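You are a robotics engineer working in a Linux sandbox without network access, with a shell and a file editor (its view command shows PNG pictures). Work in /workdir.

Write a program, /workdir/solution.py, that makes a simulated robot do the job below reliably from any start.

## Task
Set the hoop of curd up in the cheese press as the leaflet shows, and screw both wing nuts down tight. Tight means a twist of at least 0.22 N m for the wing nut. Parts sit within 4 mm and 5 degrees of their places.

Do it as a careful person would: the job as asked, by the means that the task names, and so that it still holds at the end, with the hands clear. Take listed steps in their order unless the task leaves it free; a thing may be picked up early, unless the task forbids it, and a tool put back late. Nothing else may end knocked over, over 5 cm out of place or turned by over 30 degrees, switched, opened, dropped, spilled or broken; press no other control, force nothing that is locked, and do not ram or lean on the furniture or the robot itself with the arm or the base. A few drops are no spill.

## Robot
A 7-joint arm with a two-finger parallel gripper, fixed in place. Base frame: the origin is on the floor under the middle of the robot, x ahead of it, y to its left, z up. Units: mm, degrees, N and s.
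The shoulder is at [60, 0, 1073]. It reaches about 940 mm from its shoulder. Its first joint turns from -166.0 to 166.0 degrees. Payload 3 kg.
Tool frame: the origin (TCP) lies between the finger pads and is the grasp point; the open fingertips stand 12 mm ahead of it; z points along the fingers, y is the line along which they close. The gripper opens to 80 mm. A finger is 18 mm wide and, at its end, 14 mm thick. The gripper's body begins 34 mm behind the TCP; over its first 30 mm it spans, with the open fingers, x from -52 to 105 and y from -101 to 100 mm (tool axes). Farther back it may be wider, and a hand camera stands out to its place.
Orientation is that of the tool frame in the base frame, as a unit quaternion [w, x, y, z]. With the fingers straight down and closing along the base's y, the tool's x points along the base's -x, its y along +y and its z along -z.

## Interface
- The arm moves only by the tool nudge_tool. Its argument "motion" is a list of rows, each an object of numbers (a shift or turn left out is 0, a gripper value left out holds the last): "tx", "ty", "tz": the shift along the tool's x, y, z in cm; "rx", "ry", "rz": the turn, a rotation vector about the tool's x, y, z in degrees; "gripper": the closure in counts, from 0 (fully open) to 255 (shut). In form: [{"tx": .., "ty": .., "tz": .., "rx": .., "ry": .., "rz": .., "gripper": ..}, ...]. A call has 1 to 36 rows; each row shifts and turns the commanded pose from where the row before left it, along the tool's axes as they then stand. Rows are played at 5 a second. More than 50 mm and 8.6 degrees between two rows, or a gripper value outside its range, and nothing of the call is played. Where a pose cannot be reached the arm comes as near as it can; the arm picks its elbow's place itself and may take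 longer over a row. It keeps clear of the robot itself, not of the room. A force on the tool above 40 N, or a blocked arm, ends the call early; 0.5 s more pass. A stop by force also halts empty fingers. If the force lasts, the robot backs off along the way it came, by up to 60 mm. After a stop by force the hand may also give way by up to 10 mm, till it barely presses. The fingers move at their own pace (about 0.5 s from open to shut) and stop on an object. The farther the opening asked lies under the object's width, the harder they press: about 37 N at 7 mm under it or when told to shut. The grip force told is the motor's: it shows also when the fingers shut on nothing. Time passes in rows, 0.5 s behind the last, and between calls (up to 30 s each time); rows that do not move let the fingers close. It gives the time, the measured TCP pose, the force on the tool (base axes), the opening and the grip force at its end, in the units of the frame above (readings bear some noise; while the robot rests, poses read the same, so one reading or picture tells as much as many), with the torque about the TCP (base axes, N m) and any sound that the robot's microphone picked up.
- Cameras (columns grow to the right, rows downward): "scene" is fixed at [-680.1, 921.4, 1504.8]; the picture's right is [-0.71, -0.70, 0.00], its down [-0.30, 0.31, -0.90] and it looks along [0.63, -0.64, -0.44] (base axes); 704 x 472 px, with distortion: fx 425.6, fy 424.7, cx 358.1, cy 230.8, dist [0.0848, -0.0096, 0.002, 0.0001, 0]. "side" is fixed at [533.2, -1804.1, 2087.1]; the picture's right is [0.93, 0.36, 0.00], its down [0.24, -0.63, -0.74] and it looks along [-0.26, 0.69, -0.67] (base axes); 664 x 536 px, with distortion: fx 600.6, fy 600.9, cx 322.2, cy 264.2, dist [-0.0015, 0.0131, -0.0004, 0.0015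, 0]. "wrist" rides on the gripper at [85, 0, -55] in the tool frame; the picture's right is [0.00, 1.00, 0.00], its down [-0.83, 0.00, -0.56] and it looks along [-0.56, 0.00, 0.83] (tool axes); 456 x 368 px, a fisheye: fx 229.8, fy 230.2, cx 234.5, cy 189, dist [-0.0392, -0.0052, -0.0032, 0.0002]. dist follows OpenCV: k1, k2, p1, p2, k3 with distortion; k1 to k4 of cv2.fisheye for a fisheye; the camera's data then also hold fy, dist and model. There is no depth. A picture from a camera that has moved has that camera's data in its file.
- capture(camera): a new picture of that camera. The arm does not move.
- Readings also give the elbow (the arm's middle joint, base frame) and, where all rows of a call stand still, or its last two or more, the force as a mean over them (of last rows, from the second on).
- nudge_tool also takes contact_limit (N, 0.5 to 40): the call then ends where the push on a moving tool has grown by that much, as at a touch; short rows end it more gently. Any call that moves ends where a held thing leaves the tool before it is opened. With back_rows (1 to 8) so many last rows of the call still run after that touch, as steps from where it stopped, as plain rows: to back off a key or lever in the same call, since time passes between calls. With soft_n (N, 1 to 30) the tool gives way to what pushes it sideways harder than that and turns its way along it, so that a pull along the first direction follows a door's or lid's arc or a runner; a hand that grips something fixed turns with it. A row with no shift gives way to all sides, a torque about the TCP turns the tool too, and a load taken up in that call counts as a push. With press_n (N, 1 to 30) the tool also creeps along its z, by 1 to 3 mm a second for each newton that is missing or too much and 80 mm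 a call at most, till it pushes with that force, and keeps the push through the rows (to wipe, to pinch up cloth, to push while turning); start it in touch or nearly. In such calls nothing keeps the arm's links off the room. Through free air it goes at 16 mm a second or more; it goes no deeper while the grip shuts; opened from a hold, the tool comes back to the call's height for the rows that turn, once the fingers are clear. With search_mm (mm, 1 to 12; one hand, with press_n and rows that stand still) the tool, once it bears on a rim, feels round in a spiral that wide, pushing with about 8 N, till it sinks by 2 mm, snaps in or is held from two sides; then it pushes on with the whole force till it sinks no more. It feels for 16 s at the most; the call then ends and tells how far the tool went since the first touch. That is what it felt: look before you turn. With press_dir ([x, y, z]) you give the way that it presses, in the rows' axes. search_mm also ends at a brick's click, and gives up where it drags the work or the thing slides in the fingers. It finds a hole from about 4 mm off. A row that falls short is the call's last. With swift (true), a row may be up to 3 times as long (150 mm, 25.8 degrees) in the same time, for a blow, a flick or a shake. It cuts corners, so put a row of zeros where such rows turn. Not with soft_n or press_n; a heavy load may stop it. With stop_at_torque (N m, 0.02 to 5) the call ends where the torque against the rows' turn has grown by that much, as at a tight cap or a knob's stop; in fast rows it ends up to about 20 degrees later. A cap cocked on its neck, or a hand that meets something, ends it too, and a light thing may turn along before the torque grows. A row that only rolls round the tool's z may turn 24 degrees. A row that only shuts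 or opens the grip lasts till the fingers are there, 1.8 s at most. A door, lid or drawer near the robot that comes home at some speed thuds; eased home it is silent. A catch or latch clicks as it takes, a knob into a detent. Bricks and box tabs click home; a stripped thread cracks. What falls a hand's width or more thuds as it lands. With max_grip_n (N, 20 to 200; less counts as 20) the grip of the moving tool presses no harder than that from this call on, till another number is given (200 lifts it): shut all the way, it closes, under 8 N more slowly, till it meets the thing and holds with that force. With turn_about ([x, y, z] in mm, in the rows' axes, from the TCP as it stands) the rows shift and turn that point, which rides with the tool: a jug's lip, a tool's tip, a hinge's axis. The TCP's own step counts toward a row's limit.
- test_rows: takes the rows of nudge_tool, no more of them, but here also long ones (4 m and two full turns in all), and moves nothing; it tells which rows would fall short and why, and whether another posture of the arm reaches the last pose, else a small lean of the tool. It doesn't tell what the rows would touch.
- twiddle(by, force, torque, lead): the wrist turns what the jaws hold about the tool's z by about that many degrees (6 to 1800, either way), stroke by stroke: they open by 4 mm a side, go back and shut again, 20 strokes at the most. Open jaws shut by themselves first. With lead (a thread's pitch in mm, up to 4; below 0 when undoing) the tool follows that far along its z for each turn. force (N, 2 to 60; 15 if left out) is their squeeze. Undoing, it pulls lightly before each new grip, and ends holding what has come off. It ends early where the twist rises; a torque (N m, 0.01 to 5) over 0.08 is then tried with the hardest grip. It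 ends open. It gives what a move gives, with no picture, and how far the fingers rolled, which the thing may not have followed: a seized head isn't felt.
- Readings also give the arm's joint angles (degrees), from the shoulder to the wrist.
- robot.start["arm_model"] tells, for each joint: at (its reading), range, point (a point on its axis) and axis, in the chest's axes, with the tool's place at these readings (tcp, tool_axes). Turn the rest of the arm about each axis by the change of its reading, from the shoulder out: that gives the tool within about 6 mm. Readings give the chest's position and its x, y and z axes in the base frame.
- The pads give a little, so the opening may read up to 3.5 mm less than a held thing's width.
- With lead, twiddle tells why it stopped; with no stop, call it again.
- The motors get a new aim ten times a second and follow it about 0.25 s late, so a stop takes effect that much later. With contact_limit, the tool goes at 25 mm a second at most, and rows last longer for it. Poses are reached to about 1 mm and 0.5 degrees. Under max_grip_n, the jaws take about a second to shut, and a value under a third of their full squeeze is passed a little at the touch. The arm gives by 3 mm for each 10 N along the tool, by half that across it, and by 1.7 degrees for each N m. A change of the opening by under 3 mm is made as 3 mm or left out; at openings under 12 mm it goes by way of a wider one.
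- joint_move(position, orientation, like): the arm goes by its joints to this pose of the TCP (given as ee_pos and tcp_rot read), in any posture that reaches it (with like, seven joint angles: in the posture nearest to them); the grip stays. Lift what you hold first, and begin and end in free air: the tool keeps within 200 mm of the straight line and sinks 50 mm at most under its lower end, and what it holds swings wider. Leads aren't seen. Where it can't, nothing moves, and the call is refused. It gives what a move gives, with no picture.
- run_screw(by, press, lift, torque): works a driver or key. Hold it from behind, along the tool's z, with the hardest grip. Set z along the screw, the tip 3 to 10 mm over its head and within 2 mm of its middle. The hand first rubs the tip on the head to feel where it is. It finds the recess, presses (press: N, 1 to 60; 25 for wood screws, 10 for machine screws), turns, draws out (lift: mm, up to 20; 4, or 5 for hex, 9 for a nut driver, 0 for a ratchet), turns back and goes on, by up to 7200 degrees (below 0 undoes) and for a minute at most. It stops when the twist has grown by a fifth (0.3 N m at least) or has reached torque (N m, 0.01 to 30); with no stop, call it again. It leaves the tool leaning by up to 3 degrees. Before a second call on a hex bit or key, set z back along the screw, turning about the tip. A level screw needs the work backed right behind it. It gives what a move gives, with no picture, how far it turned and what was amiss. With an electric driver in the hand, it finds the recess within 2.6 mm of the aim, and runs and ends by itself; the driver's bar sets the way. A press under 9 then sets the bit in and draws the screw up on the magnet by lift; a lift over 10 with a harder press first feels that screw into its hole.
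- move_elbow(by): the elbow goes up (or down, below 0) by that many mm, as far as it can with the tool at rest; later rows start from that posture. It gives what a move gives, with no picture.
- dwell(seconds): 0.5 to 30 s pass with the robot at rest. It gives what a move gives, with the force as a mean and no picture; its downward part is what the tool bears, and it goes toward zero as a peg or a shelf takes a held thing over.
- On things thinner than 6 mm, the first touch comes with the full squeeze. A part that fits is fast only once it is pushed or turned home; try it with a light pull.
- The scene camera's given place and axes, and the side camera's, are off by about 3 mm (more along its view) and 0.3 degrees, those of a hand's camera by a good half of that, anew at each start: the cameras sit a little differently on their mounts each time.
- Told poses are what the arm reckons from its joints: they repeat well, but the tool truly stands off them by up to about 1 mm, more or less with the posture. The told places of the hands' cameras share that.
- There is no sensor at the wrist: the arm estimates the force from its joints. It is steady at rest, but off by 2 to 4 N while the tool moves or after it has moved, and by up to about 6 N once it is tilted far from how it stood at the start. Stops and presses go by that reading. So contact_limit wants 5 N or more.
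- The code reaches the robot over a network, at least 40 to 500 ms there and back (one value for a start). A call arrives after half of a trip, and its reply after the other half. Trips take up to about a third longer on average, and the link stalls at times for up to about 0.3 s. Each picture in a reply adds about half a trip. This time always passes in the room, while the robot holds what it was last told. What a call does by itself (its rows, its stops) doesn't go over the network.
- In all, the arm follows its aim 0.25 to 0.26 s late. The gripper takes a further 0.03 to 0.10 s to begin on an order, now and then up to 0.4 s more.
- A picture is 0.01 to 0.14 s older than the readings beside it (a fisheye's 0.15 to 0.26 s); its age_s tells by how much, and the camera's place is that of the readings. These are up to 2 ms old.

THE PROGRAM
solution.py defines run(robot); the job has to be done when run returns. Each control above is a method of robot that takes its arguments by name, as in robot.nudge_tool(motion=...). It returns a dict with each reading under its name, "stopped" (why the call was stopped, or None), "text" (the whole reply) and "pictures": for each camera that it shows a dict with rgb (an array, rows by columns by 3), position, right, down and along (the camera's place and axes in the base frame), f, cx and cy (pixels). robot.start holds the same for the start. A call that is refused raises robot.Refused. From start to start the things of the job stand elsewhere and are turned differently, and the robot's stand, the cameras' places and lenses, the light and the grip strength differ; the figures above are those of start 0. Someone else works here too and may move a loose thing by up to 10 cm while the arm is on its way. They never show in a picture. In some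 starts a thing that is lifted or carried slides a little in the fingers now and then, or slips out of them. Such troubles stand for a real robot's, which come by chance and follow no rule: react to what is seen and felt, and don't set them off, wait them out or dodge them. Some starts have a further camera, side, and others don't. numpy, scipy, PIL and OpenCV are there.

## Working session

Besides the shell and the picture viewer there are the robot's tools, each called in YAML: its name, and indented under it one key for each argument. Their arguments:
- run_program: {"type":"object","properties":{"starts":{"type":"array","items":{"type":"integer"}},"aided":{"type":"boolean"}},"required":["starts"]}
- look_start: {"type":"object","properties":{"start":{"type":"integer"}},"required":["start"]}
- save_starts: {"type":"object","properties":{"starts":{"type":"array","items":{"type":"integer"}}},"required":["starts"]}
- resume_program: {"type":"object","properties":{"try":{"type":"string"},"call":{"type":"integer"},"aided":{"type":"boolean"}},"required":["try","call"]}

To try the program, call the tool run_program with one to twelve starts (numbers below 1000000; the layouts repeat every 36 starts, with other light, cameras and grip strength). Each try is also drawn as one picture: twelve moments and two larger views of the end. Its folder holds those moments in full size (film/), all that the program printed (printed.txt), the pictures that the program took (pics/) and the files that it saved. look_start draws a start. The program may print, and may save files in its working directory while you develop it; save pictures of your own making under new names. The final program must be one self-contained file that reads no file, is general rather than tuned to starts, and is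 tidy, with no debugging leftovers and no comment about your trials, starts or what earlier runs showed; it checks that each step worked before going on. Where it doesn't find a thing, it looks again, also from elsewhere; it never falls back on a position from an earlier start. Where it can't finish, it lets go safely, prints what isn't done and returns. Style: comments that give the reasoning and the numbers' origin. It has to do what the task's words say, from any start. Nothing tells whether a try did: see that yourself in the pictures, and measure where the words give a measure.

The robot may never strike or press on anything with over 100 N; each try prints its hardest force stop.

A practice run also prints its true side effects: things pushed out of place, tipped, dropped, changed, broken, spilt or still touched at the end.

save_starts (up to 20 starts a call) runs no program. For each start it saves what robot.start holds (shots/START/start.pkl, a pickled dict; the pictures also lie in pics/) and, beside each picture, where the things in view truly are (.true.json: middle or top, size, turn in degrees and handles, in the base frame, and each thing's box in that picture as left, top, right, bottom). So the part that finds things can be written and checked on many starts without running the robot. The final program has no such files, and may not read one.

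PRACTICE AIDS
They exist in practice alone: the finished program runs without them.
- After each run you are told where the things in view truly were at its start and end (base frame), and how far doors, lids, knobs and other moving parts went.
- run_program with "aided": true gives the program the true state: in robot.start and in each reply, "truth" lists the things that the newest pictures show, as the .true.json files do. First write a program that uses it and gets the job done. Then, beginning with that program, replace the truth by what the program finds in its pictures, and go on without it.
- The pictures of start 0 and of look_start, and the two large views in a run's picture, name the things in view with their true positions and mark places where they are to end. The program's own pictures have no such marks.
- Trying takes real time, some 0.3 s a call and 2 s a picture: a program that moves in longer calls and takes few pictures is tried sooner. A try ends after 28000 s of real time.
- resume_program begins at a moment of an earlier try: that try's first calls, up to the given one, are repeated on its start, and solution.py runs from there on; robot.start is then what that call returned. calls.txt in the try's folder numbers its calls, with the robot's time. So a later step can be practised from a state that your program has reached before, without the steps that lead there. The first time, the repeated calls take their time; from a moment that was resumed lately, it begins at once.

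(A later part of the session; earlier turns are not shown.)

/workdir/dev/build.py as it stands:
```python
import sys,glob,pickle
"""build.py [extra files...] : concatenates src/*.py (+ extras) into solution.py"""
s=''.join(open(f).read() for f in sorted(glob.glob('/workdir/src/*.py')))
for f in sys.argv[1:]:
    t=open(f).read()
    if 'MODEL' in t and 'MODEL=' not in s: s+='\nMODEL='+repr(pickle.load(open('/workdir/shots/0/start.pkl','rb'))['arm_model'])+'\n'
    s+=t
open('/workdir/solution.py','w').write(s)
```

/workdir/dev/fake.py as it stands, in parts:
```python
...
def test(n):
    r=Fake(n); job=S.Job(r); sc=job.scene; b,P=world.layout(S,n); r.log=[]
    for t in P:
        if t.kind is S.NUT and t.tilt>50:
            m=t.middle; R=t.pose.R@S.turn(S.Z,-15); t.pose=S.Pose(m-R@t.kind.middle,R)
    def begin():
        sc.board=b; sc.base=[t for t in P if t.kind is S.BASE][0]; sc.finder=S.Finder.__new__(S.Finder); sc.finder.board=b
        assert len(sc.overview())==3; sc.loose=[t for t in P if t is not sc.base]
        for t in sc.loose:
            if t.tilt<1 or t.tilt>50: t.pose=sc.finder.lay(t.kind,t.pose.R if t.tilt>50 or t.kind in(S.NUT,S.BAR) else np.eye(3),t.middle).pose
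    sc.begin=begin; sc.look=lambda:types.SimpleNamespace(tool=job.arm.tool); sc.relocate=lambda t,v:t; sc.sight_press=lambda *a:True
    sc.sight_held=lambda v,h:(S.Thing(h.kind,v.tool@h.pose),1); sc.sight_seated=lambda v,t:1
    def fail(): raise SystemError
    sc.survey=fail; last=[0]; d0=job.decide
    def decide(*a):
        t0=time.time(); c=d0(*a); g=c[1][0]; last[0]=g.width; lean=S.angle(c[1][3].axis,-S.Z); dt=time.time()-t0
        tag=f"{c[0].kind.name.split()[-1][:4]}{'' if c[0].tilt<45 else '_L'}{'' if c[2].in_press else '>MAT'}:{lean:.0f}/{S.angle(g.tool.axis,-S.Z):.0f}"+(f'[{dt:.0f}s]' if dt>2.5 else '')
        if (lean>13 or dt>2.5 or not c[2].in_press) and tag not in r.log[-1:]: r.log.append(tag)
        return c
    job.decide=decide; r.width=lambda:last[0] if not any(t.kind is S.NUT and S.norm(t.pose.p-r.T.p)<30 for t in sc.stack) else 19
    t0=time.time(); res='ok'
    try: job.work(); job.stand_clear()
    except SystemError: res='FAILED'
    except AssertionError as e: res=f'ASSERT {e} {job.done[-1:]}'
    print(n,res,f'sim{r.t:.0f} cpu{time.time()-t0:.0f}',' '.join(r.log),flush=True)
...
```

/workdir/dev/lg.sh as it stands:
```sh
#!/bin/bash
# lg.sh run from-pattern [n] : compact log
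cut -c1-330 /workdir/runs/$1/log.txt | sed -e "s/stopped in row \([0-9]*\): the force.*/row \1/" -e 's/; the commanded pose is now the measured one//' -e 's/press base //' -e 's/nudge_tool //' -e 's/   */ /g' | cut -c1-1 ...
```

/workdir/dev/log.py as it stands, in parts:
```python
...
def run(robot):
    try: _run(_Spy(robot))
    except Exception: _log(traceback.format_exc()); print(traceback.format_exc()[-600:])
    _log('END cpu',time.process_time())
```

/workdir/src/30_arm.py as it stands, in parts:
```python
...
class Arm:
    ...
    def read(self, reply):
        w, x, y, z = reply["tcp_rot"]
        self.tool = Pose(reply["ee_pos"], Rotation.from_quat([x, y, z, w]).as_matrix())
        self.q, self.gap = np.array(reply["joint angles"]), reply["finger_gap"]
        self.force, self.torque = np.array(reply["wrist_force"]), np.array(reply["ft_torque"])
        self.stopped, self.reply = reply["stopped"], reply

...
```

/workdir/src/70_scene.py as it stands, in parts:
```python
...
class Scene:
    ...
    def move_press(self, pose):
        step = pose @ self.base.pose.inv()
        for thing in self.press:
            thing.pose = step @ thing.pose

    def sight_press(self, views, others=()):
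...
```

run_program:
  starts: [36,37,39,40,41,48]
  aided: true

```text
start 36: the program ran to its end; ended at 84 s after 55 calls; force stops 0; side effects: none; picture: runs/016_start36/film.png
truly, at the start (base frame, mm): press base middle [449.0, 484.0, 862.0], turned -45.0 degrees; drip pan middle [346.0, 636.0, 760.0], turned -45.0 degrees; drain cup middle [227.0, 504.0, 766.0], turned -26.0 degrees; cheese hoop middle [187.0, 651.0, 797.0], turned 125.0 degrees; follower disc middle [675.0, 322.0, 772.0], turned -45.0 degrees; pusher block middle [647.0, 226.0, 770.0], turned 116.0 degrees; cross bar middle [378.0, 357.0, 761.0], turned -45.0 degrees; press spring middle [593.0, 467.0, 767.0], turned 100.0 degrees; brass collar middle [502.0, 325.0, 768.0], turned -45.0 degrees; press spring middle [565.0, 251.0, 767.0], turned -48.0 degrees; brass collar middle [541.0, 286.0, 768.0], turned -45.0 degrees; wing nut middle [767.0, 289.0, 752.0], turned 159.0 degrees; wing nut middle [624.0, 147.0, 752.0], turned 88.0 degrees; parts board middle [421.0, 456.0, 755.0], turned -45.0 degrees; leaflet middle [579.0, 681.0, 873.0], turned -42.0 degrees
truly, at the end (base frame, mm): press base middle [449.0, 484.0, 862.0], turned -45.0 degrees; drip pan middle [450.0, 484.0, 785.0], turned -44.0 degrees; drain cup middle [448.0, 484.0, 795.0], turned -28.0 degrees; cheese hoop middle [187.0, 651.0, 797.0], turned 125.0 degrees; follower disc middle [675.0, 322.0, 772.0], turned -45.0 degrees; pusher block middle [647.0, 226.0, 770.0], turned 116.0 degrees; cross bar middle [378.0, 357.0, 761.0], turned -45.0 degrees; press spring middle [593.0, 467.0, 767.0], turned 100.0 degrees; brass collar middle [502.0, 325.0, 768.0], turned -45.0 degrees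; press spring middle [565.0, 251.0, 767.0], turned -48.0 degrees; brass collar middle [541.0, 286.0, 768.0], turned -45.0 degrees; wing nut middle [767.0, 289.0, 752.0], turned 159.0 degrees; wing nut middle [624.0, 147.0, 752.0], turned 88.0 degrees; parts board middle [421.0, 456.0, 755.0], turned -45.0 degrees; leaflet middle [579.0, 681.0, 873.0], turned -42.0 degrees; parts board middle [442.0, 477.0, 421.0], turned -45.0 degrees
elf.decide(things, step)
                                                   ~~~~~~~~~~~^^^^^^^^^^^^^^
  File "solution.py", line 1867, in g
    try: r=f(self,*a,**k)
           ~^^^^^^^^^^^^^
  File "solution.py", line 1484, in decide
    choice = self.choose(thing, [self.seat(step)] if rest is None else self.rests(thing, rest)) \
                                 ~~~~~~~~~^^^^^^
  File "solution.py", line 1407, in seat
    pose = pose + off - unit(off) * min(0.5, norm(off))
           ~~~~~~~~~~~^~~~~~~~~~~~~~~~~~~~~~~~~~~~~~~~~
TypeError: unsupported operand type(s) for -: 'Pose' and 'float'

start 37: the program ran to its end; ended at 91 s after 58 calls; force stops 0; side effects: none; picture: runs/016_start37/film.png
truly, at the start (base frame, mm): press base middle [661.0, 414.0, 862.0], turned -45.0 degrees; drip pan middle [508.0, 606.0, 760.0], turned 28.0 degrees; drain cup middle [474.0, 453.0, 766.0], turned -45.0 degrees; cheese hoop middle [341.0, 535.0, 797.0], turned 129.0 degrees; follower disc middle [887.0, 251.0, 772.0], turned -45.0 degrees; pusher block middle [810.0, 160.0, 770.0], turned 35.0 degrees; cross bar middle [580.0, 306.0, 761.0], turned 126.0 degrees; press spring middle [636.0, 175.0, 767.0], turned -45.0 degrees; brass collar middle [714.0, 255.0, 768.0], turned -45.0 degrees; press spring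 middle [883.0, 114.0, 755.0], turned 139.0 degrees; brass collar middle [753.0, 216.0, 768.0], turned -45.0 degrees; wing nut middle [837.0, 72.0, 752.0], turned -128.0 degrees; wing nut middle [791.0, 88.0, 764.0], turned -127.0 degrees
truly, at the end (base frame, mm): press base middle [661.0, 414.0, 862.0], turned -45.0 degrees; drip pan middle [661.0, 413.0, 785.0], turned -18.0 degrees; drain cup middle [660.0, 413.0, 795.0], turned -44.0 degrees; cheese hoop middle [341.0, 535.0, 797.0], turned 129.0 degrees; follower disc middle [887.0, 251.0, 772.0], turned -45.0 degrees; pusher block middle [810.0, 160.0, 770.0], turned 35.0 degrees; cross bar middle [580.0, 306.0, 761.0], turned 126.0 degrees; press spring middle [636.0, 175.0, 767.0], turned -45.0 degrees; brass collar middle [714.0, 255.0, 768.0], turned -45.0 degrees; press spring middle [883.0, 114.0, 755.0], turned 139.0 degrees; brass collar middle [753.0, 216.0, 768.0], turned -45.0 degrees; wing nut middle [837.0, 72.0, 752.0], turned -128.0 degrees; wing nut middle [791.0, 88.0, 764.0], turned -127.0 degrees; parts board middle [633.0, 386.0, 755.0], turned -45.0 degrees; leaflet middle [809.0, 592.0, 873.0], turned -46.0 degrees; oil lamp middle [682.0, 435.0, 491.0], turned -45.0 degrees
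elf.decide(things, step)
                                                   ~~~~~~~~~~~^^^^^^^^^^^^^^
  File "solution.py", line 1867, in g
    try: r=f(self,*a,**k)
           ~^^^^^^^^^^^^^
  File "solution.py", line 1484, in decide
    choice = self.choose(thing, [self.seat(step)] if rest is None else self.rests(thing, rest)) \
                                 ~~~~~~~~~^^^^^^
  File "solution.py", line 1407, in seat
    pose = pose + off - unit(off) * min(0.5, norm(off))
           ~~~~~~~~~~~^~~~~~~~~~~~~~~~~~~~~~~~~~~~~~~~~
TypeError: unsupported operand type(s) for -: 'Pose' and 'float'

start 39: the program ran to its end; ended at 77 s after 53 calls; force stops 0; side effects: none; picture: runs/016_start39/film.png
truly, at the start (base frame, mm): press base middle [555.0, 308.0, 862.0], turned -45.0 degrees; drip pan middle [453.0, 460.0, 760.0], turned -45.0 degrees; drain cup middle [361.0, 298.0, 766.0], turned -147.0 degrees; cheese hoop middle [265.0, 449.0, 797.0], turned 23.0 degrees; follower disc middle [837.0, 151.0, 772.0], turned -27.0 degrees; pusher block middle [736.0, 26.0, 770.0], turned 53.0 degrees; cross bar middle [484.0, 180.0, 761.0], turned -45.0 degrees; press spring middle [686.0, 236.0, 767.0], turned 24.0 degrees; brass collar middle [608.0, 148.0, 768.0], turned -45.0 degrees; press spring middle [682.0, 47.0, 767.0], turned 169.0 degrees; brass collar middle [647.0, 110.0, 768.0], turned -45.0 degrees; wing nut middle [668.0, -3.0, 764.0], turned 154.0 degrees; wing nut middle [743.0, 192.0, 764.0], turned 168.0 degrees; parts board middle [527.0, 279.0, 755.0], turned -45.0 degrees; leaflet middle [687.0, 502.0, 873.0], turned -43.0 degrees
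truly, at the end (base frame, mm): press base middle [555.0, 308.0, 862.0], turned -45.0 degrees; drip pan middle [556.0, 308.0, 785.0], turned 61.0 degrees; drain cup middle [555.0, 308.0, 795.0], turned -147.0 degrees; cheese hoop middle [265.0, 449.0, 797.0], turned 22.0 degrees; follower disc middle [837.0, 151.0, 772.0], turned -27.0 degrees; pusher block middle [736.0, 26.0, 770.0], turned 53.0 degrees; cross bar middle [484.0, 180.0, 761.0], turned -45.0 degrees; press spring middle [686.0, 236.0, 767.0], turned 24.0 degrees; brass collar middle [608.0, 148.0, 768.0], turned -45.0 degrees; press spring middle [682.0, 47.0, 767.0], turned 169.0 degrees; brass collar middle [647.0, 110.0, 768.0], turned -45.0 degrees; wing nut middle [668.0, -3.0, 764.0], turned 154.0 degrees; wing nut middle [743.0, 192.0, 764.0], turned 168.0 degrees; parts board middle [527.0, 279.0, 755.0], turned -45.0 degrees; leaflet middle [687.0, 502.0, 873.0], turned -43.0 degrees; lamp chimney middle [576.0, 329.0, 601.0], turned -45.0 degrees
elf.decide(things, step)
                                                   ~~~~~~~~~~~^^^^^^^^^^^^^^
  File "solution.py", line 1867, in g
    try: r=f(self,*a,**k)
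           ~^^^^^^^^^^^^^
  File "solution.py", line 1484, in decide
    choice = self.choose(thing, [self.seat(step)] if rest is None else self.rests(thing, rest)) \
                                 ~~~~~~~~~^^^^^^
  File "solution.py", line 1407, in seat
    pose = pose + off - unit(off) * min(0.5, norm(off))
           ~~~~~~~~~~~^~~~~~~~~~~~~~~~~~~~~~~~~~~~~~~~~
TypeError: unsupported operand type(s) for -: 'Pose' and 'float'

start 40: the program ran to its end; ended at 109 s after 59 calls; force stops 0; side effects: none; picture: runs/016_start40/film.png
truly, at the start (base frame, mm): press base middle [378.0, 626.0, 862.0], turned -45.0 degrees; drip pan middle [275.0, 778.0, 760.0], turned -45.0 degrees; drain cup middle [181.0, 612.0, 766.0], turned 42.0 degrees; cheese hoop middle [106.0, 751.0, 797.0], turned -146.0 degrees; follower disc middle [589.0, 317.0, 766.0], turned 37.0 degrees; pusher block middle [510.0, 476.0, 770.0], turned -66.0 degrees; cross bar middle [307.0, 499.0, 761.0], turned -45.0 degrees; press spring middle [420.0, 337.0, 767.0], turned -167.0 degrees; brass collar middle [431.0, 467.0, 768.0], turned -45.0 degrees; press spring middle [662.0, 407.0, 755.0], turned -177.0 degrees; brass collar middle [470.0, 428.0, 768.0], turned -45.0 degrees; wing nut middle [561.0, 543.0, 764.0], turned -132.0 degrees; wing nut middle [477.0, 329.0, 764.0], turned -45.0 degrees; parts board middle [350.0, 598.0, 755.0], turned -45.0 degrees
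truly, at the end (base frame, mm): press base middle [378.0, 626.0, 862.0], turned -45.0 degrees; drip pan middle [378.0, 626.0, 785.0], turned -44.0 degrees; drain cup middle [378.0, 626.0, 795.0], turned -109.0 degrees; cheese hoop middle [106.0, 751.0, 797.0], turned -146.0 degrees; follower disc middle [589.0, 317.0, 766.0], turned 37.0 degrees; pusher block middle [510.0, 476.0, 770.0], turned -66.0 degrees; cross bar middle [307.0, 499.0, 761.0], turned -45.0 degrees; press spring middle [420.0, 337.0, 767.0], turned -167.0 degrees; brass collar middle [431.0, 467.0, 768.0], turned -45.0 degrees; press spring middle [662.0, 407.0, 755.0], turned -177.0 degrees; brass collar middle [470.0, 428.0, 768.0], turned -45.0 degrees; wing nut middle [561.0, 543.0, 764.0], turned -132.0 degrees; wing nut middle [477.0, 329.0, 764.0], turned -45.0 degrees; parts board middle [350.0, 598.0, 755.0], turned -45.0 degrees; leaflet middle [587.0, 749.0, 873.0], turned -42.0 degrees; oil lamp middle [399.0, 647.0, 491.0], turned -45.0 degrees
elf.decide(things, step)
                                                   ~~~~~~~~~~~^^^^^^^^^^^^^^
  File "solution.py", line 1867, in g
    try: r=f(self,*a,**k)
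           ~^^^^^^^^^^^^^
  File "solution.py", line 1484, in decide
    choice = self.choose(thing, [self.seat(step)] if rest is None else self.rests(thing, rest)) \
                                 ~~~~~~~~~^^^^^^
  File "solution.py", line 1407, in seat
    pose = pose + off - unit(off) * min(0.5, norm(off))
           ~~~~~~~~~~~^~~~~~~~~~~~~~~~~~~~~~~~~~~~~~~~~
TypeError: unsupported operand type(s) for -: 'Pose' and 'float'

start 41: the program ran to its end; ended at 93 s after 57 calls; force stops 0; side effects: none; picture: runs/016_start41/film.png
truly, at the start (base frame, mm): press base middle [484.0, 378.0, 862.0], turned -45.0 degrees; drip pan middle [382.0, 530.0, 760.0], turned -45.0 degrees; drain cup middle [297.0, 417.0, 766.0], turned -45.0 degrees; cheese hoop middle [268.0, 610.0, 797.0], turned 150.0 degrees; follower disc middle [767.0, 160.0, 767.0], turned 35.0 degrees; pusher block middle [627.0, 101.0, 770.0], turned -17.0 degrees; cross bar middle [411.0, 276.0, 761.0], turned -62.0 degrees; press spring middle [663.0, 337.0, 767.0], turned -90.0 degrees; brass collar middle [537.0, 219.0, 768.0], turned -45.0 degrees; press spring middle [741.0, 252.0, 767.0], turned 132.0 degrees; brass collar middle [576.0, 181.0, 768.0], turned -45.0 degrees; wing nut middle [647.0, 12.0, 752.0], turned -117.0 degrees; wing nut middle [551.0, 150.0, 764.0], turned 123.0 degrees; parts board middle [456.0, 350.0, 755.0], turned -45.0 degrees
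truly, at the end (base frame, mm): press base middle [484.0, 378.0, 862.0], turned -45.0 degrees; drip pan middle [484.0, 377.0, 785.0], turned -13.0 degrees; drain cup middle [485.0, 380.0, 795.0], turned 168.0 degrees; cheese hoop middle [268.0, 610.0, 797.0], turned 150.0 degrees; follower disc middle [767.0, 160.0, 767.0], turned 35.0 degrees; pusher block middle [627.0, 101.0, 770.0], turned -17.0 degrees; cross bar middle [411.0, 276.0, 761.0], turned -62.0 degrees; press spring middle [663.0, 337.0, 767.0], turned -90.0 degrees; brass collar middle [537.0, 219.0, 768.0], turned -45.0 degrees; press spring middle [741.0, 252.0, 767.0], turned 132.0 degrees; brass collar middle [576.0, 181.0, 768.0], turned -45.0 degrees; wing nut middle [647.0, 12.0, 752.0], turned -117.0 degrees; wing nut middle [551.0, 150.0, 764.0], turned 123.0 degrees; parts board middle [456.0, 350.0, 755.0], turned -45.0 degrees; leaflet middle [633.0, 543.0, 873.0], turned -44.0 degrees; oil lamp middle [505.0, 400.0, 491.0], turned -45.0 degrees
elf.decide(things, step)
                                                   ~~~~~~~~~~~^^^^^^^^^^^^^^
  File "solution.py", line 1867, in g
    try: r=f(self,*a,**k)
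           ~^^^^^^^^^^^^^
  File "solution.py", line 1484, in decide
    choice = self.choose(thing, [self.seat(step)] if rest is None else self.rests(thing, rest)) \
                                 ~~~~~~~~~^^^^^^
  File "solution.py", line 1407, in seat
    pose = pose + off - unit(off) * min(0.5, norm(off))
           ~~~~~~~~~~~^~~~~~~~~~~~~~~~~~~~~~~~~~~~~~~~~
TypeError: unsupported operand type(s) for -: 'Pose' and 'float'

start 48: the program ran to its end; ended at 96 s after 53 calls; force stops 0; side effects: none; picture: runs/016_start48/film.png
truly, at the start (base frame, mm): press base middle [590.0, 343.0, 862.0], turned -45.0 degrees; drip pan middle [393.0, 580.0, 760.0], turned 120.0 degrees; drain cup middle [403.0, 382.0, 766.0], turned -45.0 degrees; cheese hoop middle [291.0, 448.0, 797.0], turned -5.0 degrees; follower disc middle [781.0, 194.0, 772.0], turned 172.0 degrees; pusher block middle [733.0, 91.0, 770.0], turned -148.0 degrees; cross bar middle [520.0, 216.0, 761.0], turned -45.0 degrees; press spring middle [670.0, 37.0, 767.0], turned -126.0 degrees; brass collar middle [643.0, 184.0, 768.0], turned -45.0 degrees; press spring middle [886.0, 117.0, 755.0], turned -66.0 degrees; brass collar middle [682.0, 145.0, 768.0], turned -45.0 degrees; wing nut middle [633.0, 103.0, 764.0], turned -45.0 degrees; wing nut middle [761.0, 48.0, 764.0], turned 45.0 degrees; parts board middle [562.0, 315.0, 755.0], turned -45.0 degrees
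truly, at the end (base frame, mm): press base middle [590.0, 343.0, 862.0], turned -45.0 degrees; drip pan middle [592.0, 343.0, 785.0], turned -139.0 degrees; drain cup middle [591.0, 343.0, 795.0], turned -47.0 degrees; cheese hoop middle [291.0, 448.0, 797.0], turned -5.0 degrees; follower disc middle [781.0, 194.0, 772.0], turned 172.0 degrees; pusher block middle [733.0, 91.0, 770.0], turned -148.0 degrees; cross bar middle [520.0, 216.0, 761.0], turned -45.0 degrees; press spring middle [670.0, 37.0, 767.0], turned -126.0 degrees; brass collar middle [643.0, 184.0, 768.0], turned -45.0 degrees; press spring middle [886.0, 117.0, 755.0], turned -66.0 degrees; brass collar middle [682.0, 145.0, 768.0], turned -45.0 degrees; wing nut middle [633.0, 103.0, 764.0], turned -45.0 degrees; wing nut middle [761.0, 48.0, 764.0], turned 45.0 degrees; parts board middle [562.0, 315.0, 755.0], turned -45.0 degrees; leaflet middle [764.0, 492.0, 873.0], turned -46.0 degrees; lamp chimney middle [612.0, 364.0, 601.0], turned -45.0 degrees
elf.decide(things, step)
                                                   ~~~~~~~~~~~^^^^^^^^^^^^^^
  File "solution.py", line 1867, in g
    try: r=f(self,*a,**k)
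           ~^^^^^^^^^^^^^
  File "solution.py", line 1484, in decide
    choice = self.choose(thing, [self.seat(step)] if rest is None else self.rests(thing, rest)) \
                                 ~~~~~~~~~^^^^^^
  File "solution.py", line 1407, in seat
    pose = pose + off - unit(off) * min(0.5, norm(off))
           ~~~~~~~~~~~^~~~~~~~~~~~~~~~~~~~~~~~~~~~~~~~~
TypeError: unsupported operand type(s) for -: 'Pose' and 'float'
```

```bash
cd /workdir && sed -i 's/pose = pose + off - unit(off) \* min(0.5, norm(off))/pose += unit(off) * max(0, norm(off) - 0.5)/' src/80_job.py && sed -i 's/types.SimpleNamespace(tool=job.arm.tool)/types.SimpleNamespace(tool=job.arm.tool,hand=[])/' dev/fake.py && sed -i 's/print(traceback.format_exc()\[-600:\])/print(traceback.format_exc()[-120:])/' dev/log.py && cd dev && python3 fake.py 0 && cd .. && python3 dev/build.py dev/log.py
```

```text
0 ok sim467 cpu42 spri:20/20[8s] spri:20/20 nut:0/0[4s]
```

run_program:
  starts: [36,37,39,40,41]
  aided: true

```text
start 36: the program ran to its end; ended at 451 s after 256 calls; force stops 3, the hardest at 71 N; side effects: press spring is still touched; picture: runs/017_start36/film.png
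truly, at the start (base frame, mm): press base middle [449.0, 484.0, 862.0], turned -45.0 degrees; drip pan middle [346.0, 636.0, 760.0], turned -45.0 degrees; drain cup middle [227.0, 504.0, 766.0], turned -26.0 degrees; cheese hoop middle [187.0, 651.0, 797.0], turned 125.0 degrees; follower disc middle [675.0, 322.0, 772.0], turned -45.0 degrees; pusher block middle [647.0, 226.0, 770.0], turned 116.0 degrees; cross bar middle [378.0, 357.0, 761.0], turned -45.0 degrees; press spring middle [593.0, 467.0, 767.0], turned 100.0 degrees; brass collar middle [502.0, 325.0, 768.0], turned -45.0 degrees; press spring middle [565.0, 251.0, 767.0], turned -48.0 degrees; brass collar middle [541.0, 286.0, 768.0], turned -45.0 degrees; wing nut middle [767.0, 289.0, 752.0], turned 159.0 degrees; wing nut middle [624.0, 147.0, 752.0], turned 88.0 degrees; parts board middle [421.0, 456.0, 755.0], turned -45.0 degrees; leaflet middle [579.0, 681.0, 873.0], turned -42.0 degrees
truly, at the end (base frame, mm): press base middle [438.0, 473.0, 868.0], turned -45.0 degrees; drip pan middle [445.0, 480.0, 792.0], turned -41.0 degrees; drain cup middle [444.0, 480.0, 802.0], turned -55.0 degrees; cheese hoop middle [439.0, 475.0, 837.0], turned 129.0 degrees; follower disc middle [435.0, 472.0, 872.0], turned -46.0 degrees; pusher block middle [433.0, 469.0, 894.0], turned 116.0 degrees; cross bar middle [432.0, 467.0, 921.0], turned -45.0 degrees; press spring middle [488.0, 408.0, 939.0], turned 93.0 degrees; brass collar middle [502.0, 325.0, 768.0], turned -45.0 degrees; press spring middle [371.0, 522.0, 952.0], turned -49.0 degrees; brass collar middle [541.0, 286.0, 768.0], turned -45.0 degrees; wing nut middle [767.0, 289.0, 752.0], turned 159.0 degrees; wing nut middle [624.0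, 147.0, 752.0], turned 88.0 degrees; parts board middle [421.0, 456.0, 755.0], turned -45.0 degrees; leaflet middle [579.0, 681.0, 873.0], turned -42.0 degrees
drain cup: the fingers met something on their way to a grip
spring: the spring doesn't sit right
spring: stopped on the way: stopped in row 4: the force on the tool passed its limit at 71 N (the readings are from after the stop); the commanded pose is now the measured one
Stopped: stopped on the way: stopped in row 4: the force on the tool passed its limit at 71 N (the readings are from after the stop); the commanded pose is now the measured one. Not done: spring, collar, collar, wing nut, wing nut, tightening, tightening.

start 37: the program ran to its end; ended at 386 s after 241 calls; force stops 0; side effects: press collar is still touched; picture: runs/017_start37/film.png
truly, at the start (base frame, mm): press base middle [661.0, 414.0, 862.0], turned -45.0 degrees; drip pan middle [508.0, 606.0, 760.0], turned 28.0 degrees; drain cup middle [474.0, 453.0, 766.0], turned -45.0 degrees; cheese hoop middle [341.0, 535.0, 797.0], turned 129.0 degrees; follower disc middle [887.0, 251.0, 772.0], turned -45.0 degrees; pusher block middle [810.0, 160.0, 770.0], turned 35.0 degrees; cross bar middle [580.0, 306.0, 761.0], turned 126.0 degrees; press spring middle [636.0, 175.0, 767.0], turned -45.0 degrees; brass collar middle [714.0, 255.0, 768.0], turned -45.0 degrees; press spring middle [883.0, 114.0, 755.0], turned 139.0 degrees; brass collar middle [753.0, 216.0, 768.0], turned -45.0 degrees; wing nut middle [837.0, 72.0, 752.0], turned -128.0 degrees; wing nut middle [791.0, 88.0, 764.0], turned -127.0 degrees
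truly, at the end (base frame, mm): press base middle [661.0, 414.0, 862.0], turned -45.0 degrees; drip pan middle [661.0, 412.0, 785.0], turned -18.0 degrees; drain cup middle [661.0, 413.0, 795.0], turned -44.0 degrees; cheese hoop middle [660.0, 413.0, 831.0], turned 128.0 degrees; follower disc middle [661.0, 413.0, 866.0], turned -76.0 degrees; pusher block middle [661.0, 412.0, 888.0], turned 34.0 degrees; cross bar middle [662.0, 414.0, 915.0], turned 135.0 degrees; press spring middle [603.0, 471.0, 939.0], turned -45.0 degrees; brass collar middle [600.0, 474.0, 992.0], turned -45.0 degrees; press spring middle [719.0, 356.0, 939.0], turned 140.0 degrees; brass collar middle [753.0, 216.0, 768.0], turned -45.0 degrees; wing nut middle [837.0, 72.0, 752.0], turned -128.0 degrees; wing nut middle [790.0, 88.0, 764.0], turned -127.0 degrees; parts board middle [633.0, 386.0, 755.0], turned -45.0 degrees; leaflet middle [809.0, 592.0, 873.0], turned -46.0 degrees
follower: no way to bring the follower to its place
collar: the press isn't where it was
Stopped: the press isn't where it was. Not done: collar, collar, wing nut, wing nut, tightening, tightening.

start 39: the program ran to its end; ended at 407 s after 233 calls; force stops 0; side effects: none; picture: runs/017_start39/film.png
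truly, at the start (base frame, mm): press base middle [555.0, 308.0, 862.0], turned -45.0 degrees; drip pan middle [453.0, 460.0, 760.0], turned -45.0 degrees; drain cup middle [361.0, 298.0, 766.0], turned -147.0 degrees; cheese hoop middle [265.0, 449.0, 797.0], turned 23.0 degrees; follower disc middle [837.0, 151.0, 772.0], turned -27.0 degrees; pusher block middle [736.0, 26.0, 770.0], turned 53.0 degrees; cross bar middle [484.0, 180.0, 761.0], turned -45.0 degrees; press spring middle [686.0, 236.0, 767.0], turned 24.0 degrees; brass collar middle [608.0, 148.0, 768.0], turned -45.0 degrees; press spring middle [682.0, 47.0, 767.0], turned 169.0 degrees; brass collar middle [647.0, 110.0, 768.0], turned -45.0 degrees; wing nut middle [668.0, -3.0, 764.0], turned 154.0 degrees; wing nut middle [743.0, 192.0, 764.0], turned 168.0 degrees; parts board middle [527.0, 279.0, 755.0], turned -45.0 degrees; leaflet middle [687.0, 502.0, 873.0], turned -43.0 degrees
truly, at the end (base frame, mm): press base middle [555.0, 308.0, 862.0], turned -45.0 degrees; drip pan middle [555.0, 309.0, 785.0], turned 62.0 degrees; drain cup middle [555.0, 308.0, 795.0], turned -146.0 degrees; cheese hoop middle [556.0, 308.0, 831.0], turned 37.0 degrees; follower disc middle [556.0, 309.0, 866.0], turned 2.0 degrees; pusher block middle [557.0, 309.0, 888.0], turned 53.0 degrees; cross bar middle [555.0, 309.0, 915.0], turned -45.0 degrees; press spring middle [686.0, 236.0, 767.0], turned 24.0 degrees; brass collar middle [608.0, 149.0, 768.0], turned -45.0 degrees; press spring middle [497.0, 367.0, 938.0], turned 171.0 degrees; brass collar middle [647.0, 110.0, 768.0], turned -45.0 degrees; wing nut middle [668.0, -3.0, 764.0], turned 154.0 degrees; wing nut middle [743.0, 192.0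, 764.0], turned 168.0 degrees; parts board middle [527.0, 279.0, 755.0], turned -45.0 degrees
spring: no way to grip the spring
spring: no way to grip the spring
spring: no way to grip the spring
Stopped: no way to grip the spring. Not done: spring, collar, collar, wing nut, wing nut, tightening, tightening.

start 40: the program ran to its end; ended at 398 s after 226 calls; force stops 0; side effects: press collar is still touched; picture: runs/017_start40/film.png
truly, at the start (base frame, mm): press base middle [378.0, 626.0, 862.0], turned -45.0 degrees; drip pan middle [275.0, 778.0, 760.0], turned -45.0 degrees; drain cup middle [181.0, 612.0, 766.0], turned 42.0 degrees; cheese hoop middle [106.0, 751.0, 797.0], turned -146.0 degrees; follower disc middle [589.0, 317.0, 766.0], turned 37.0 degrees; pusher block middle [510.0, 476.0, 770.0], turned -66.0 degrees; cross bar middle [307.0, 499.0, 761.0], turned -45.0 degrees; press spring middle [420.0, 337.0, 767.0], turned -167.0 degrees; brass collar middle [431.0, 467.0, 768.0], turned -45.0 degrees; press spring middle [662.0, 407.0, 755.0], turned -177.0 degrees; brass collar middle [470.0, 428.0, 768.0], turned -45.0 degrees; wing nut middle [561.0, 543.0, 764.0], turned -132.0 degrees; wing nut middle [477.0, 329.0, 764.0], turned -45.0 degrees; parts board middle [350.0, 598.0, 755.0], turned -45.0 degrees
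truly, at the end (base frame, mm): press base middle [378.0, 626.0, 862.0], turned -45.0 degrees; drip pan middle [378.0, 627.0, 785.0], turned -44.0 degrees; drain cup middle [379.0, 627.0, 795.0], turned -108.0 degrees; cheese hoop middle [379.0, 626.0, 831.0], turned -145.0 degrees; follower disc middle [378.0, 625.0, 866.0], turned 37.0 degrees; pusher block middle [377.0, 625.0, 888.0], turned -66.0 degrees; cross bar middle [379.0, 626.0, 915.0], turned -45.0 degrees; press spring middle [320.0, 684.0, 938.0], turned -167.0 degrees; brass collar middle [435.0, 562.0, 1015.0], turned -60.0 degrees; press spring middle [436.0, 569.0, 940.0], turned -180.0 degrees; brass collar middle [319.0, 685.0, 957.0], turned -45.0 degrees; wing nut middle [561.0, 543.0, 764.0], turned -132.0 degrees; wing nut middle [477.0, 329.0, 764.0], turned -45.0 degrees; parts board middle [350.0, 598.0, 755.0], turned -45.0 degrees; leaflet middle [587.0, 749.0, 873.0], turned -42.0 degrees
collar: the press isn't where it was
Stopped: the press isn't where it was. Not done: collar, wing nut, wing nut, tightening, tightening.

start 41: the program ran to its end; ended at 326 s after 213 calls; force stops 0; side effects: press collar is still touched; picture: runs/017_start41/film.png
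truly, at the start (base frame, mm): press base middle [484.0, 378.0, 862.0], turned -45.0 degrees; drip pan middle [382.0, 530.0, 760.0], turned -45.0 degrees; drain cup middle [297.0, 417.0, 766.0], turned -45.0 degrees; cheese hoop middle [268.0, 610.0, 797.0], turned 150.0 degrees; follower disc middle [767.0, 160.0, 767.0], turned 35.0 degrees; pusher block middle [627.0, 101.0, 770.0], turned -17.0 degrees; cross bar middle [411.0, 276.0, 761.0], turned -62.0 degrees; press spring middle [663.0, 337.0, 767.0], turned -90.0 degrees; brass collar middle [537.0, 219.0, 768.0], turned -45.0 degrees; press spring middle [741.0, 252.0, 767.0], turned 132.0 degrees; brass collar middle [576.0, 181.0, 768.0], turned -45.0 degrees; wing nut middle [647.0, 12.0, 752.0], turned -117.0 degrees; wing nut middle [551.0, 150.0, 764.0], turned 123.0 degrees; parts board middle [456.0, 350.0, 755.0], turned -45.0 degrees
truly, at the end (base frame, mm): press base middle [484.0, 379.0, 862.0], turned -45.0 degrees; drip pan middle [485.0, 379.0, 785.0], turned -28.0 degrees; drain cup middle [484.0, 378.0, 795.0], turned -48.0 degrees; cheese hoop middle [484.0, 377.0, 831.0], turned 166.0 degrees; follower disc middle [485.0, 378.0, 866.0], turned 5.0 degrees; pusher block middle [485.0, 378.0, 888.0], turned -15.0 degrees; cross bar middle [484.0, 378.0, 915.0], turned -45.0 degrees; press spring middle [427.0, 436.0, 939.0], turned -88.0 degrees; brass collar middle [425.0, 439.0, 994.0], turned -45.0 degrees; press spring middle [543.0, 321.0, 939.0], turned 133.0 degrees; brass collar middle [576.0, 181.0, 768.0], turned -45.0 degrees; wing nut middle [647.0, 12.0, 752.0], turned -117.0 degrees; wing nut middle [551.0, 150.0, 764.0], turned 123.0 degrees; parts board middle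 [456.0, 350.0, 755.0], turned -45.0 degrees; leaflet middle [633.0, 543.0, 873.0], turned -44.0 degrees
collar: the press isn't where it was
Stopped: the press isn't where it was. Not done: collar, collar, wing nut, wing nut, tightening, tightening.
```

```bash
cd /workdir; dev/lg.sh 017_start36 "done cross bar" 50 | grep -v "^ "; echo; dev/lg.sh 017_start37 "done cross bar" 70 | grep -v -e "^ " -e decide -e relocate; echo; dev/lg.sh 017_start37 "done hoop" 8; grep -h -A3 "done drip pan" runs/017_start36/log.txt | cut -c1-150; grep -B3 "fingers met" runs/017_start36/log.txt | cut -c1-100,200-330 | head -4
```

```text
[ 184 280.4] put_in ==== done cross bar cpu2.1
[ 184 280.4] decide spring tilt0 at[247.1 -42.8 14.7] lean0 pitch0 cost0.0 gap35 press=True steps1 
[ 188 286.7] relocate spring tilt0.0/0 err[ 0.3 0.1 -0.3] moved 1.1 
[ 188 286.7] decide spring tilt0 at[246.7 -41.7 14.8] lean0 pitch0 cost0.0 gap35 press=True steps1 
[ 195 297.2] pick gap 18.2 F[ 0.4 -1.4 -0.2] 
[ 198 302.1] sight_held score 0.41 spring tilt0.1/0 err[-0.2 -0.1 -0.5] slid [-0. 0.1 0.4 0.2 -0. -0. ] 
[ 198 302.1] sight_press True tilt0.0/0 err[-0.3 1.3 -0.2] dyaw-0.1 
[ 205 311.9] {'contact_limit': 6} STOP row 18
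[ 206 313.4] lower True off [ 0. 0.1 0.9 0.1 0.2 -0.1] F[ 1.7 -1.8 2.7] gap 18.2 q[ 39. 24. 22. 106. -10. 52. -70.] 
[ 211 318.2] sight_press True tilt0.0/0 err[-0. 0.9 -0.6] dyaw-0.2 
[ 211 318.2] sight_seated score 0.60 spring tilt0.7/2 err[-0.5 0.4 -1.3] in press [ 82.7 0.3 168.6] 
[ 211 318.2] put_in ==== done spring cpu2.0
[ 211 318.2] decide spring tilt0 at[113.6 130.9 15. ] lean20 pitch20 cost1.6 gap35 press=True steps1 cpu7.2
[ 215 332.1] relocate spring tilt0.0/0 err[-0.2 0.3 -0.2] moved 1.0 
[ 215 332.1] decide spring tilt0 at[112.8 130.3 14.9] lean20 pitch20 cost1.6 gap35 press=True steps1 
[ 219 340.5] pick gap 17.4 F[0. 0.2 0.1] cpu8.8
[ 222 345.2] sight_held score 0.63 spring tilt0.2/0 err[-0.5 0.3 -2.1] slid [-0.6 0.3 1.7 -0.1 0.2 -0. ] 
[ 222 345.2] sight_press True tilt0.0/0 err[0.7 0.1 0.7] dyaw-0.1 
[ 225 351.7] lower True off [-0.4 0.9 0.7 -0.1 -0.1 0. ] F[-1.2 0. 1.5] gap 17.4 q[ 40. 31. 7. 90. -8. 79. -10.] 
[ 230 356.7] sight_press True tilt0.0/0 err[0.9 0.5 4.7] dyaw-0.3 
[ 230 356.7] sight_seated score 0.58 spring tilt2.4/0 err[-0.9 -0.4 -1.7] in press [-85.7 0.6 178.2] 
[ 230 356.7] put_in TROUBLE the spring doesn't sit right
[ 243 373.3] sight_press False tilt0.1/0 err[ 6.7 63.5 62117.1] dyaw-11.8 
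[ 243 373.3] survey 
[ 243 373.3] decide spring tilt2 at[ 82. 40.1 185.4] lean2 pitch0 cost0.0 gap35 press=False steps1 cpu66.3
[ 247 408.1] relocate spring tilt2.4/0 err[-0.1 1.2 -1.7] moved 1.8 
[ 247 408.1] decide spring tilt2 at[ 81.3 41.8 185.5] lean2 pitch0 cost0.0 gap35 press=False steps1 cpu69.6
[ 253 446.7] pick gap 17.9 F[ 0.4 0.3 -1. ] cpu136.5
[ 254 448.3] {} STOP row 4
[ 254 448.3] put_in TROUBLE stopped on the way: row 4
[ 255 449.7] {} STOP row 3
[ 256 451.0] {} STOP row 3
[ 256 451.0] END cpu 178.300435954

[ 179 292.0] put_in ==== done cross bar cpu1.9
[ 190 308.8] pick gap 18.3 F[ 1.9 -0.5 -2. ] cpu1.7
[ 193 313.9] sight_held score 0.34 spring tilt0.5/0 err[ 0.1 -1.2 -1.4] slid [-0. 0.7 0.4 -0. -0. -0. ] 
[ 193 313.9] sight_press True tilt0.0/0 err[-1.2 -0.2 -0.1] dyaw-0.2 
[ 200 324.0] lower True off [ 0.7 -0.2 -0.4 0. 0.2 0. ] F[ 0.6 0.4 -2.2] gap 18.3 q[ 32. 38. 11. 82. -8. 61. -90.] 
[ 205 329.1] sight_press True tilt0.0/0 err[-1.4 -0.3 -0.3] dyaw-0.2 
[ 205 329.1] sight_seated score 0.55 spring tilt0.2/2 err[ 0.9 -2.1 -0.9] in press [ 80.5 -0. 169.4] 
[ 205 329.1] put_in ==== done spring cpu2.4
[ 214 345.1] pick gap 18.0 F[-0.7 -1.1 -2.3] 
[ 217 350.0] sight_held score 0.43 spring tilt0.5/1 err[-0.9 -0.9 -1.8] slid [-0.4 0.8 1.2 0.1 -0.1 0. ] 
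[ 217 350.0] sight_press True tilt0.0/0 err[-1.7 0.4 -0.4] dyaw-0.0 
[ 222 358.4] lower True off [-0.2 -0.6 0.1 -0.3 -0.2 0.1] F[-0.4 0.4 -1.9] gap 18.0 q[ 25. 36. 7. 89. -27. 44. -117.] 
[ 227 363.6] sight_press True tilt0.0/0 err[-1.6 0.3 0.3] dyaw-0.1 
[ 227 363.6] sight_seated score 0.51 spring tilt0.9/0 err[-1.3 -1.1 2.1] in press [-83.6 0.8 175.9] 
[ 227 363.6] put_in ==== done spring cpu1.8
[ 235 378.0] pick gap 23.1 F[ 0.8 0.3 -3.2] 
[ 238 383.0] sight_held score 0.57 collar tilt0.4/1 err[-0.9 -0.3 -1. ] slid [ 0. 0.8 -0.3 0.1 -0.2 0. ] 
[ 238 383.0] sight_press True tilt0.0/0 err[-0.7 -1. 4.4] dyaw-0.1 
[ 241 385.5] sight_held score 0.58 collar tilt0.3/1 err[-1.1 -0.2 -0.1] slid [ 0. 0.3 -0. 0.1 -0.1 0. ] 
[ 241 385.5] sight_press False tilt0.0/0 err[ 11.3 6.5 72118.9] dyaw6.9 
[ 241 385.5] put_in TROUBLE the press isn't where it was
[ 241 385.5] END cpu 36.154235001

[ 83 126.8] put_in ==== done hoop cpu2.2
[ 83 126.8] decide follower tilt0 at[276. 85.1 20.3] lean40 pitch40 cost3.2 gap41 press=True steps1 
[ 87 135.3] relocate follower tilt0.0/0 err[-1. -0.8 -0.8] moved 2.7 
[ 87 135.3] decide follower tilt0 at[273.7 83.9 19.6] lean40 pitch40 cost3.2 gap41 press=True steps1 
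[ 91 142.8] pick gap 23.1 F[ 0.2 0.9 -1. ] 
[ 91 142.8] put_in TROUBLE no way to bring the follower to its place
[ 94 151.5] sight_held score 0.74 follower tilt0.2/0 err[-1. -1. -0.4] slid [ 0.2 0.3 0. -0.1 -0. -0.1] 
[ 95 154.8] {'contact_limit': 6} STOP row 11
[  35   53.2] put_in ==== done drip pan cpu3.1
[  35   53.2] decide drain cup tilt1 at[-170.9 -102.4   13.8] lean1 pitch0 cost0.0 gap20 press=True steps1 
[  39   59.7] relocate drain cup tilt0.2/0 err[-0.4  0.8  0. ] moved 1.3 
[  39   59.7] decide drain cup tilt0 at[-172.1 -102.8   14.1] lean0 pitch0 cost0.0 gap20 press=True steps1 
[  39   59.7] decide drain cup tilt0 at[-172.1 -102.8   14.1] lean0 pitch0 cost0.0 gap20 press=True 
[  41   64.6]    nudge_tool {'contact_limit': 6} STOP stopped in row 12: the force on the tool chang got F [0.5, -1.9, 1.7] T [0.06, 0.33, -0.01] gap 20.0 q [ 48.  34.  21. 120. -22.  30. -50.]
[  42   65.8]    nudge_tool {'contact_limit': 6} STOP stopped in row 3: the force on the tool changegot F [-0.4, -1.8, 2.4] T [-0.07, 0.19, -0.04] gap 20.0 q [ 48.  34.  20. 120. -23.  30. -50.]
[  43   67.3] pick TROUBLE the fingers met something on their way to a grip
```

View /workdir/runs/017_start36/film.png

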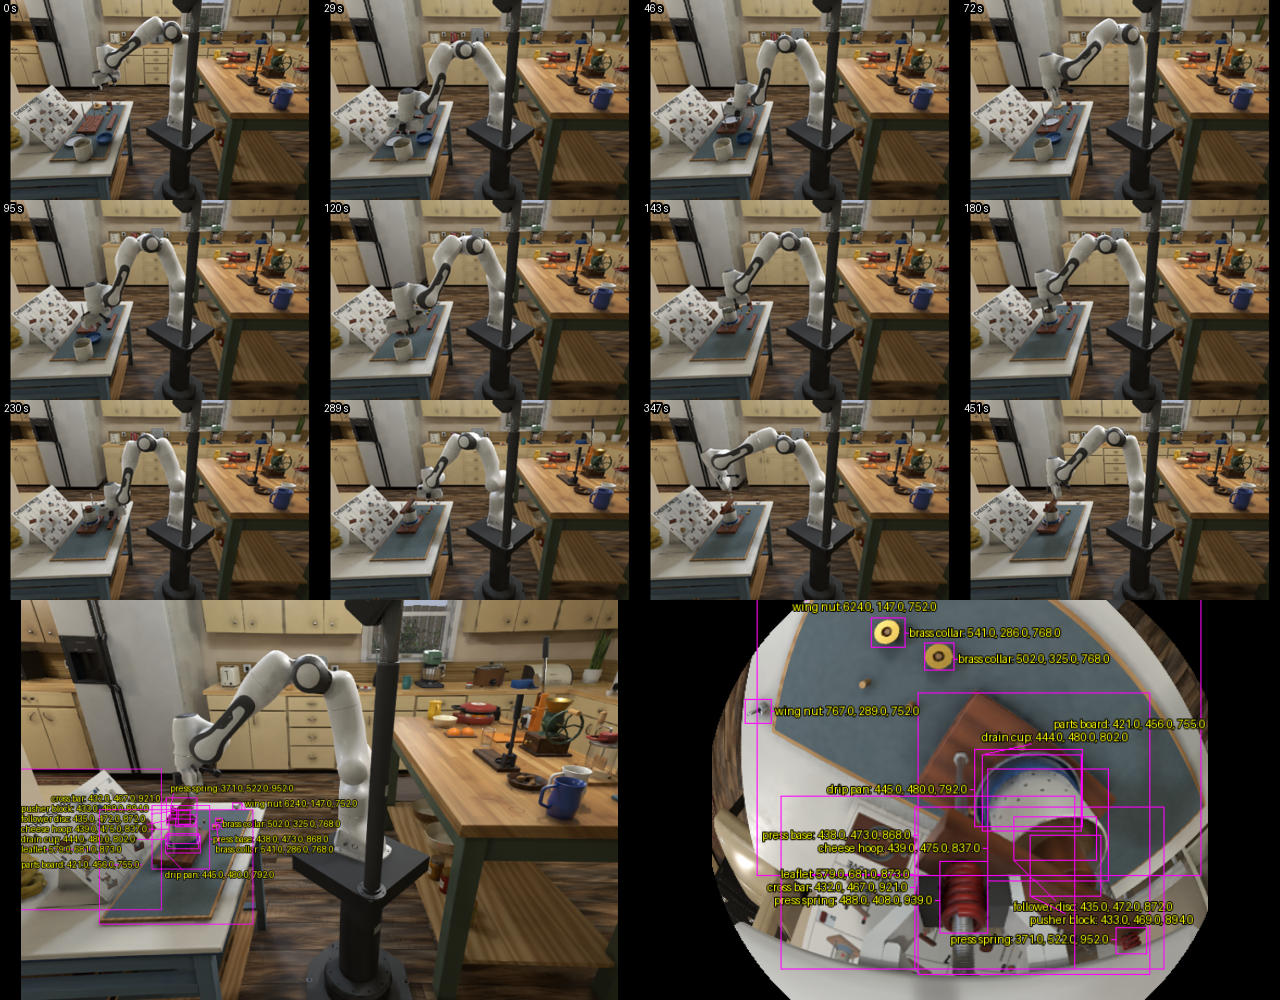

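```bash
cd /workdir && python3 - <<'EOF'
p='src/70_scene.py'; s=open(p).read()
s=s.replace('''        for thing in self.press:
            thing.pose = step @ thing.pose
''','''        self.base.pose = pose
        for thing in self.stack:
            thing.pose = step @ thing.pose
''')
open(p,'w').write(s)
EOF
sed -n '/fingers met/,$p' runs/017_start36/log.txt | cut -c1-150 | sed -n '1,22p' | grep -e cup -e press; cd dev; python3 -m cProfile -s tottime fake.py 3 2>&1 | head -24 | cut -c1-150
```

```text
[  56   83.6] sight_press True press base tilt0.0/0 err[ 1.3  0.5 -0.2] dyaw0.1 
     drain cup tilt0.0/0 err[ 0.4 -0.5 -0.1]
[  56   83.6] decide drain cup tilt0 at[-166.5  -31.    14. ] lean0 pitch0 cost0.0 gap20 press=True steps1 
[  60   93.3] relocate drain cup tilt0.1/0 err[-1.  -1.   0.3] moved 1.6 
[  60   93.3] decide drain cup tilt0 at[-167.1  -32.4   14.4] lean0 pitch0 cost0.0 gap20 press=True steps1 
[  67  105.0] sight_held score 0.62 drain cup tilt0.9/0 err[-0.5 -0.5  0.3] slid [ 0.3 -0.9  0.6 -0.3 -0.9 -0.7] 
[  67  105.0] sight_press True press base tilt0.0/0 err[-0.1  0.9 -0.4] dyaw0.0 
spring: no way to grip the spring
3 FAILED sim182 cpu47 spri:0/0[11s]
         9610529 function calls (9595864 primitive calls) in 47.256 seconds

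   Ordered by: internal time

   ncalls  tottime  percall  cumtime  percall filename:lineno(function)
   492468   21.552    0.000   21.552    0.000 {method 'reduce' of 'numpy.ufunc' objects}
    27398   14.649    0.001   36.569    0.001 src:515(hand_room)
    48483    0.771    0.000    1.536    0.000 numeric.py:2373(isclose)
     7634    0.728    0.000    2.965    0.000 src:380(between)
   213288    0.713    0.000    0.917    0.000 src:62(__matmul__)
    40724    0.687    0.000    2.568    0.000 src:28(rotvec)
     6098    0.564    0.000    1.348    0.000 src:489(__init__)
    75555    0.429    0.000    0.469    0.000 src:294(spin)
   127133    0.335    0.000    0.574    0.000 _linalg.py:2623(norm)
     4535    0.328    0.000    0.821    0.000 src:531(arm_room)
    32791    0.304    0.000    0.522    0.000 src:360(stretch)
    46647    0.300    0.000    0.690    0.000 src:24(turn)
    30403    0.259    0.000    0.387    0.000 src:510(floor)
   463568    0.254    0.000    0.254    0.000 {built-in method numpy.array}
    23869    0.237    0.000    0.326    0.000 _index_tricks_impl.py:344(__getitem__)
    50010    0.236    0.000    0.236    0.000 src:32(from_rotvec)
   196021    0.225    0.000    0.620    0.000 fromnumeric.py:89(_wrapreduction_any_all)
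```

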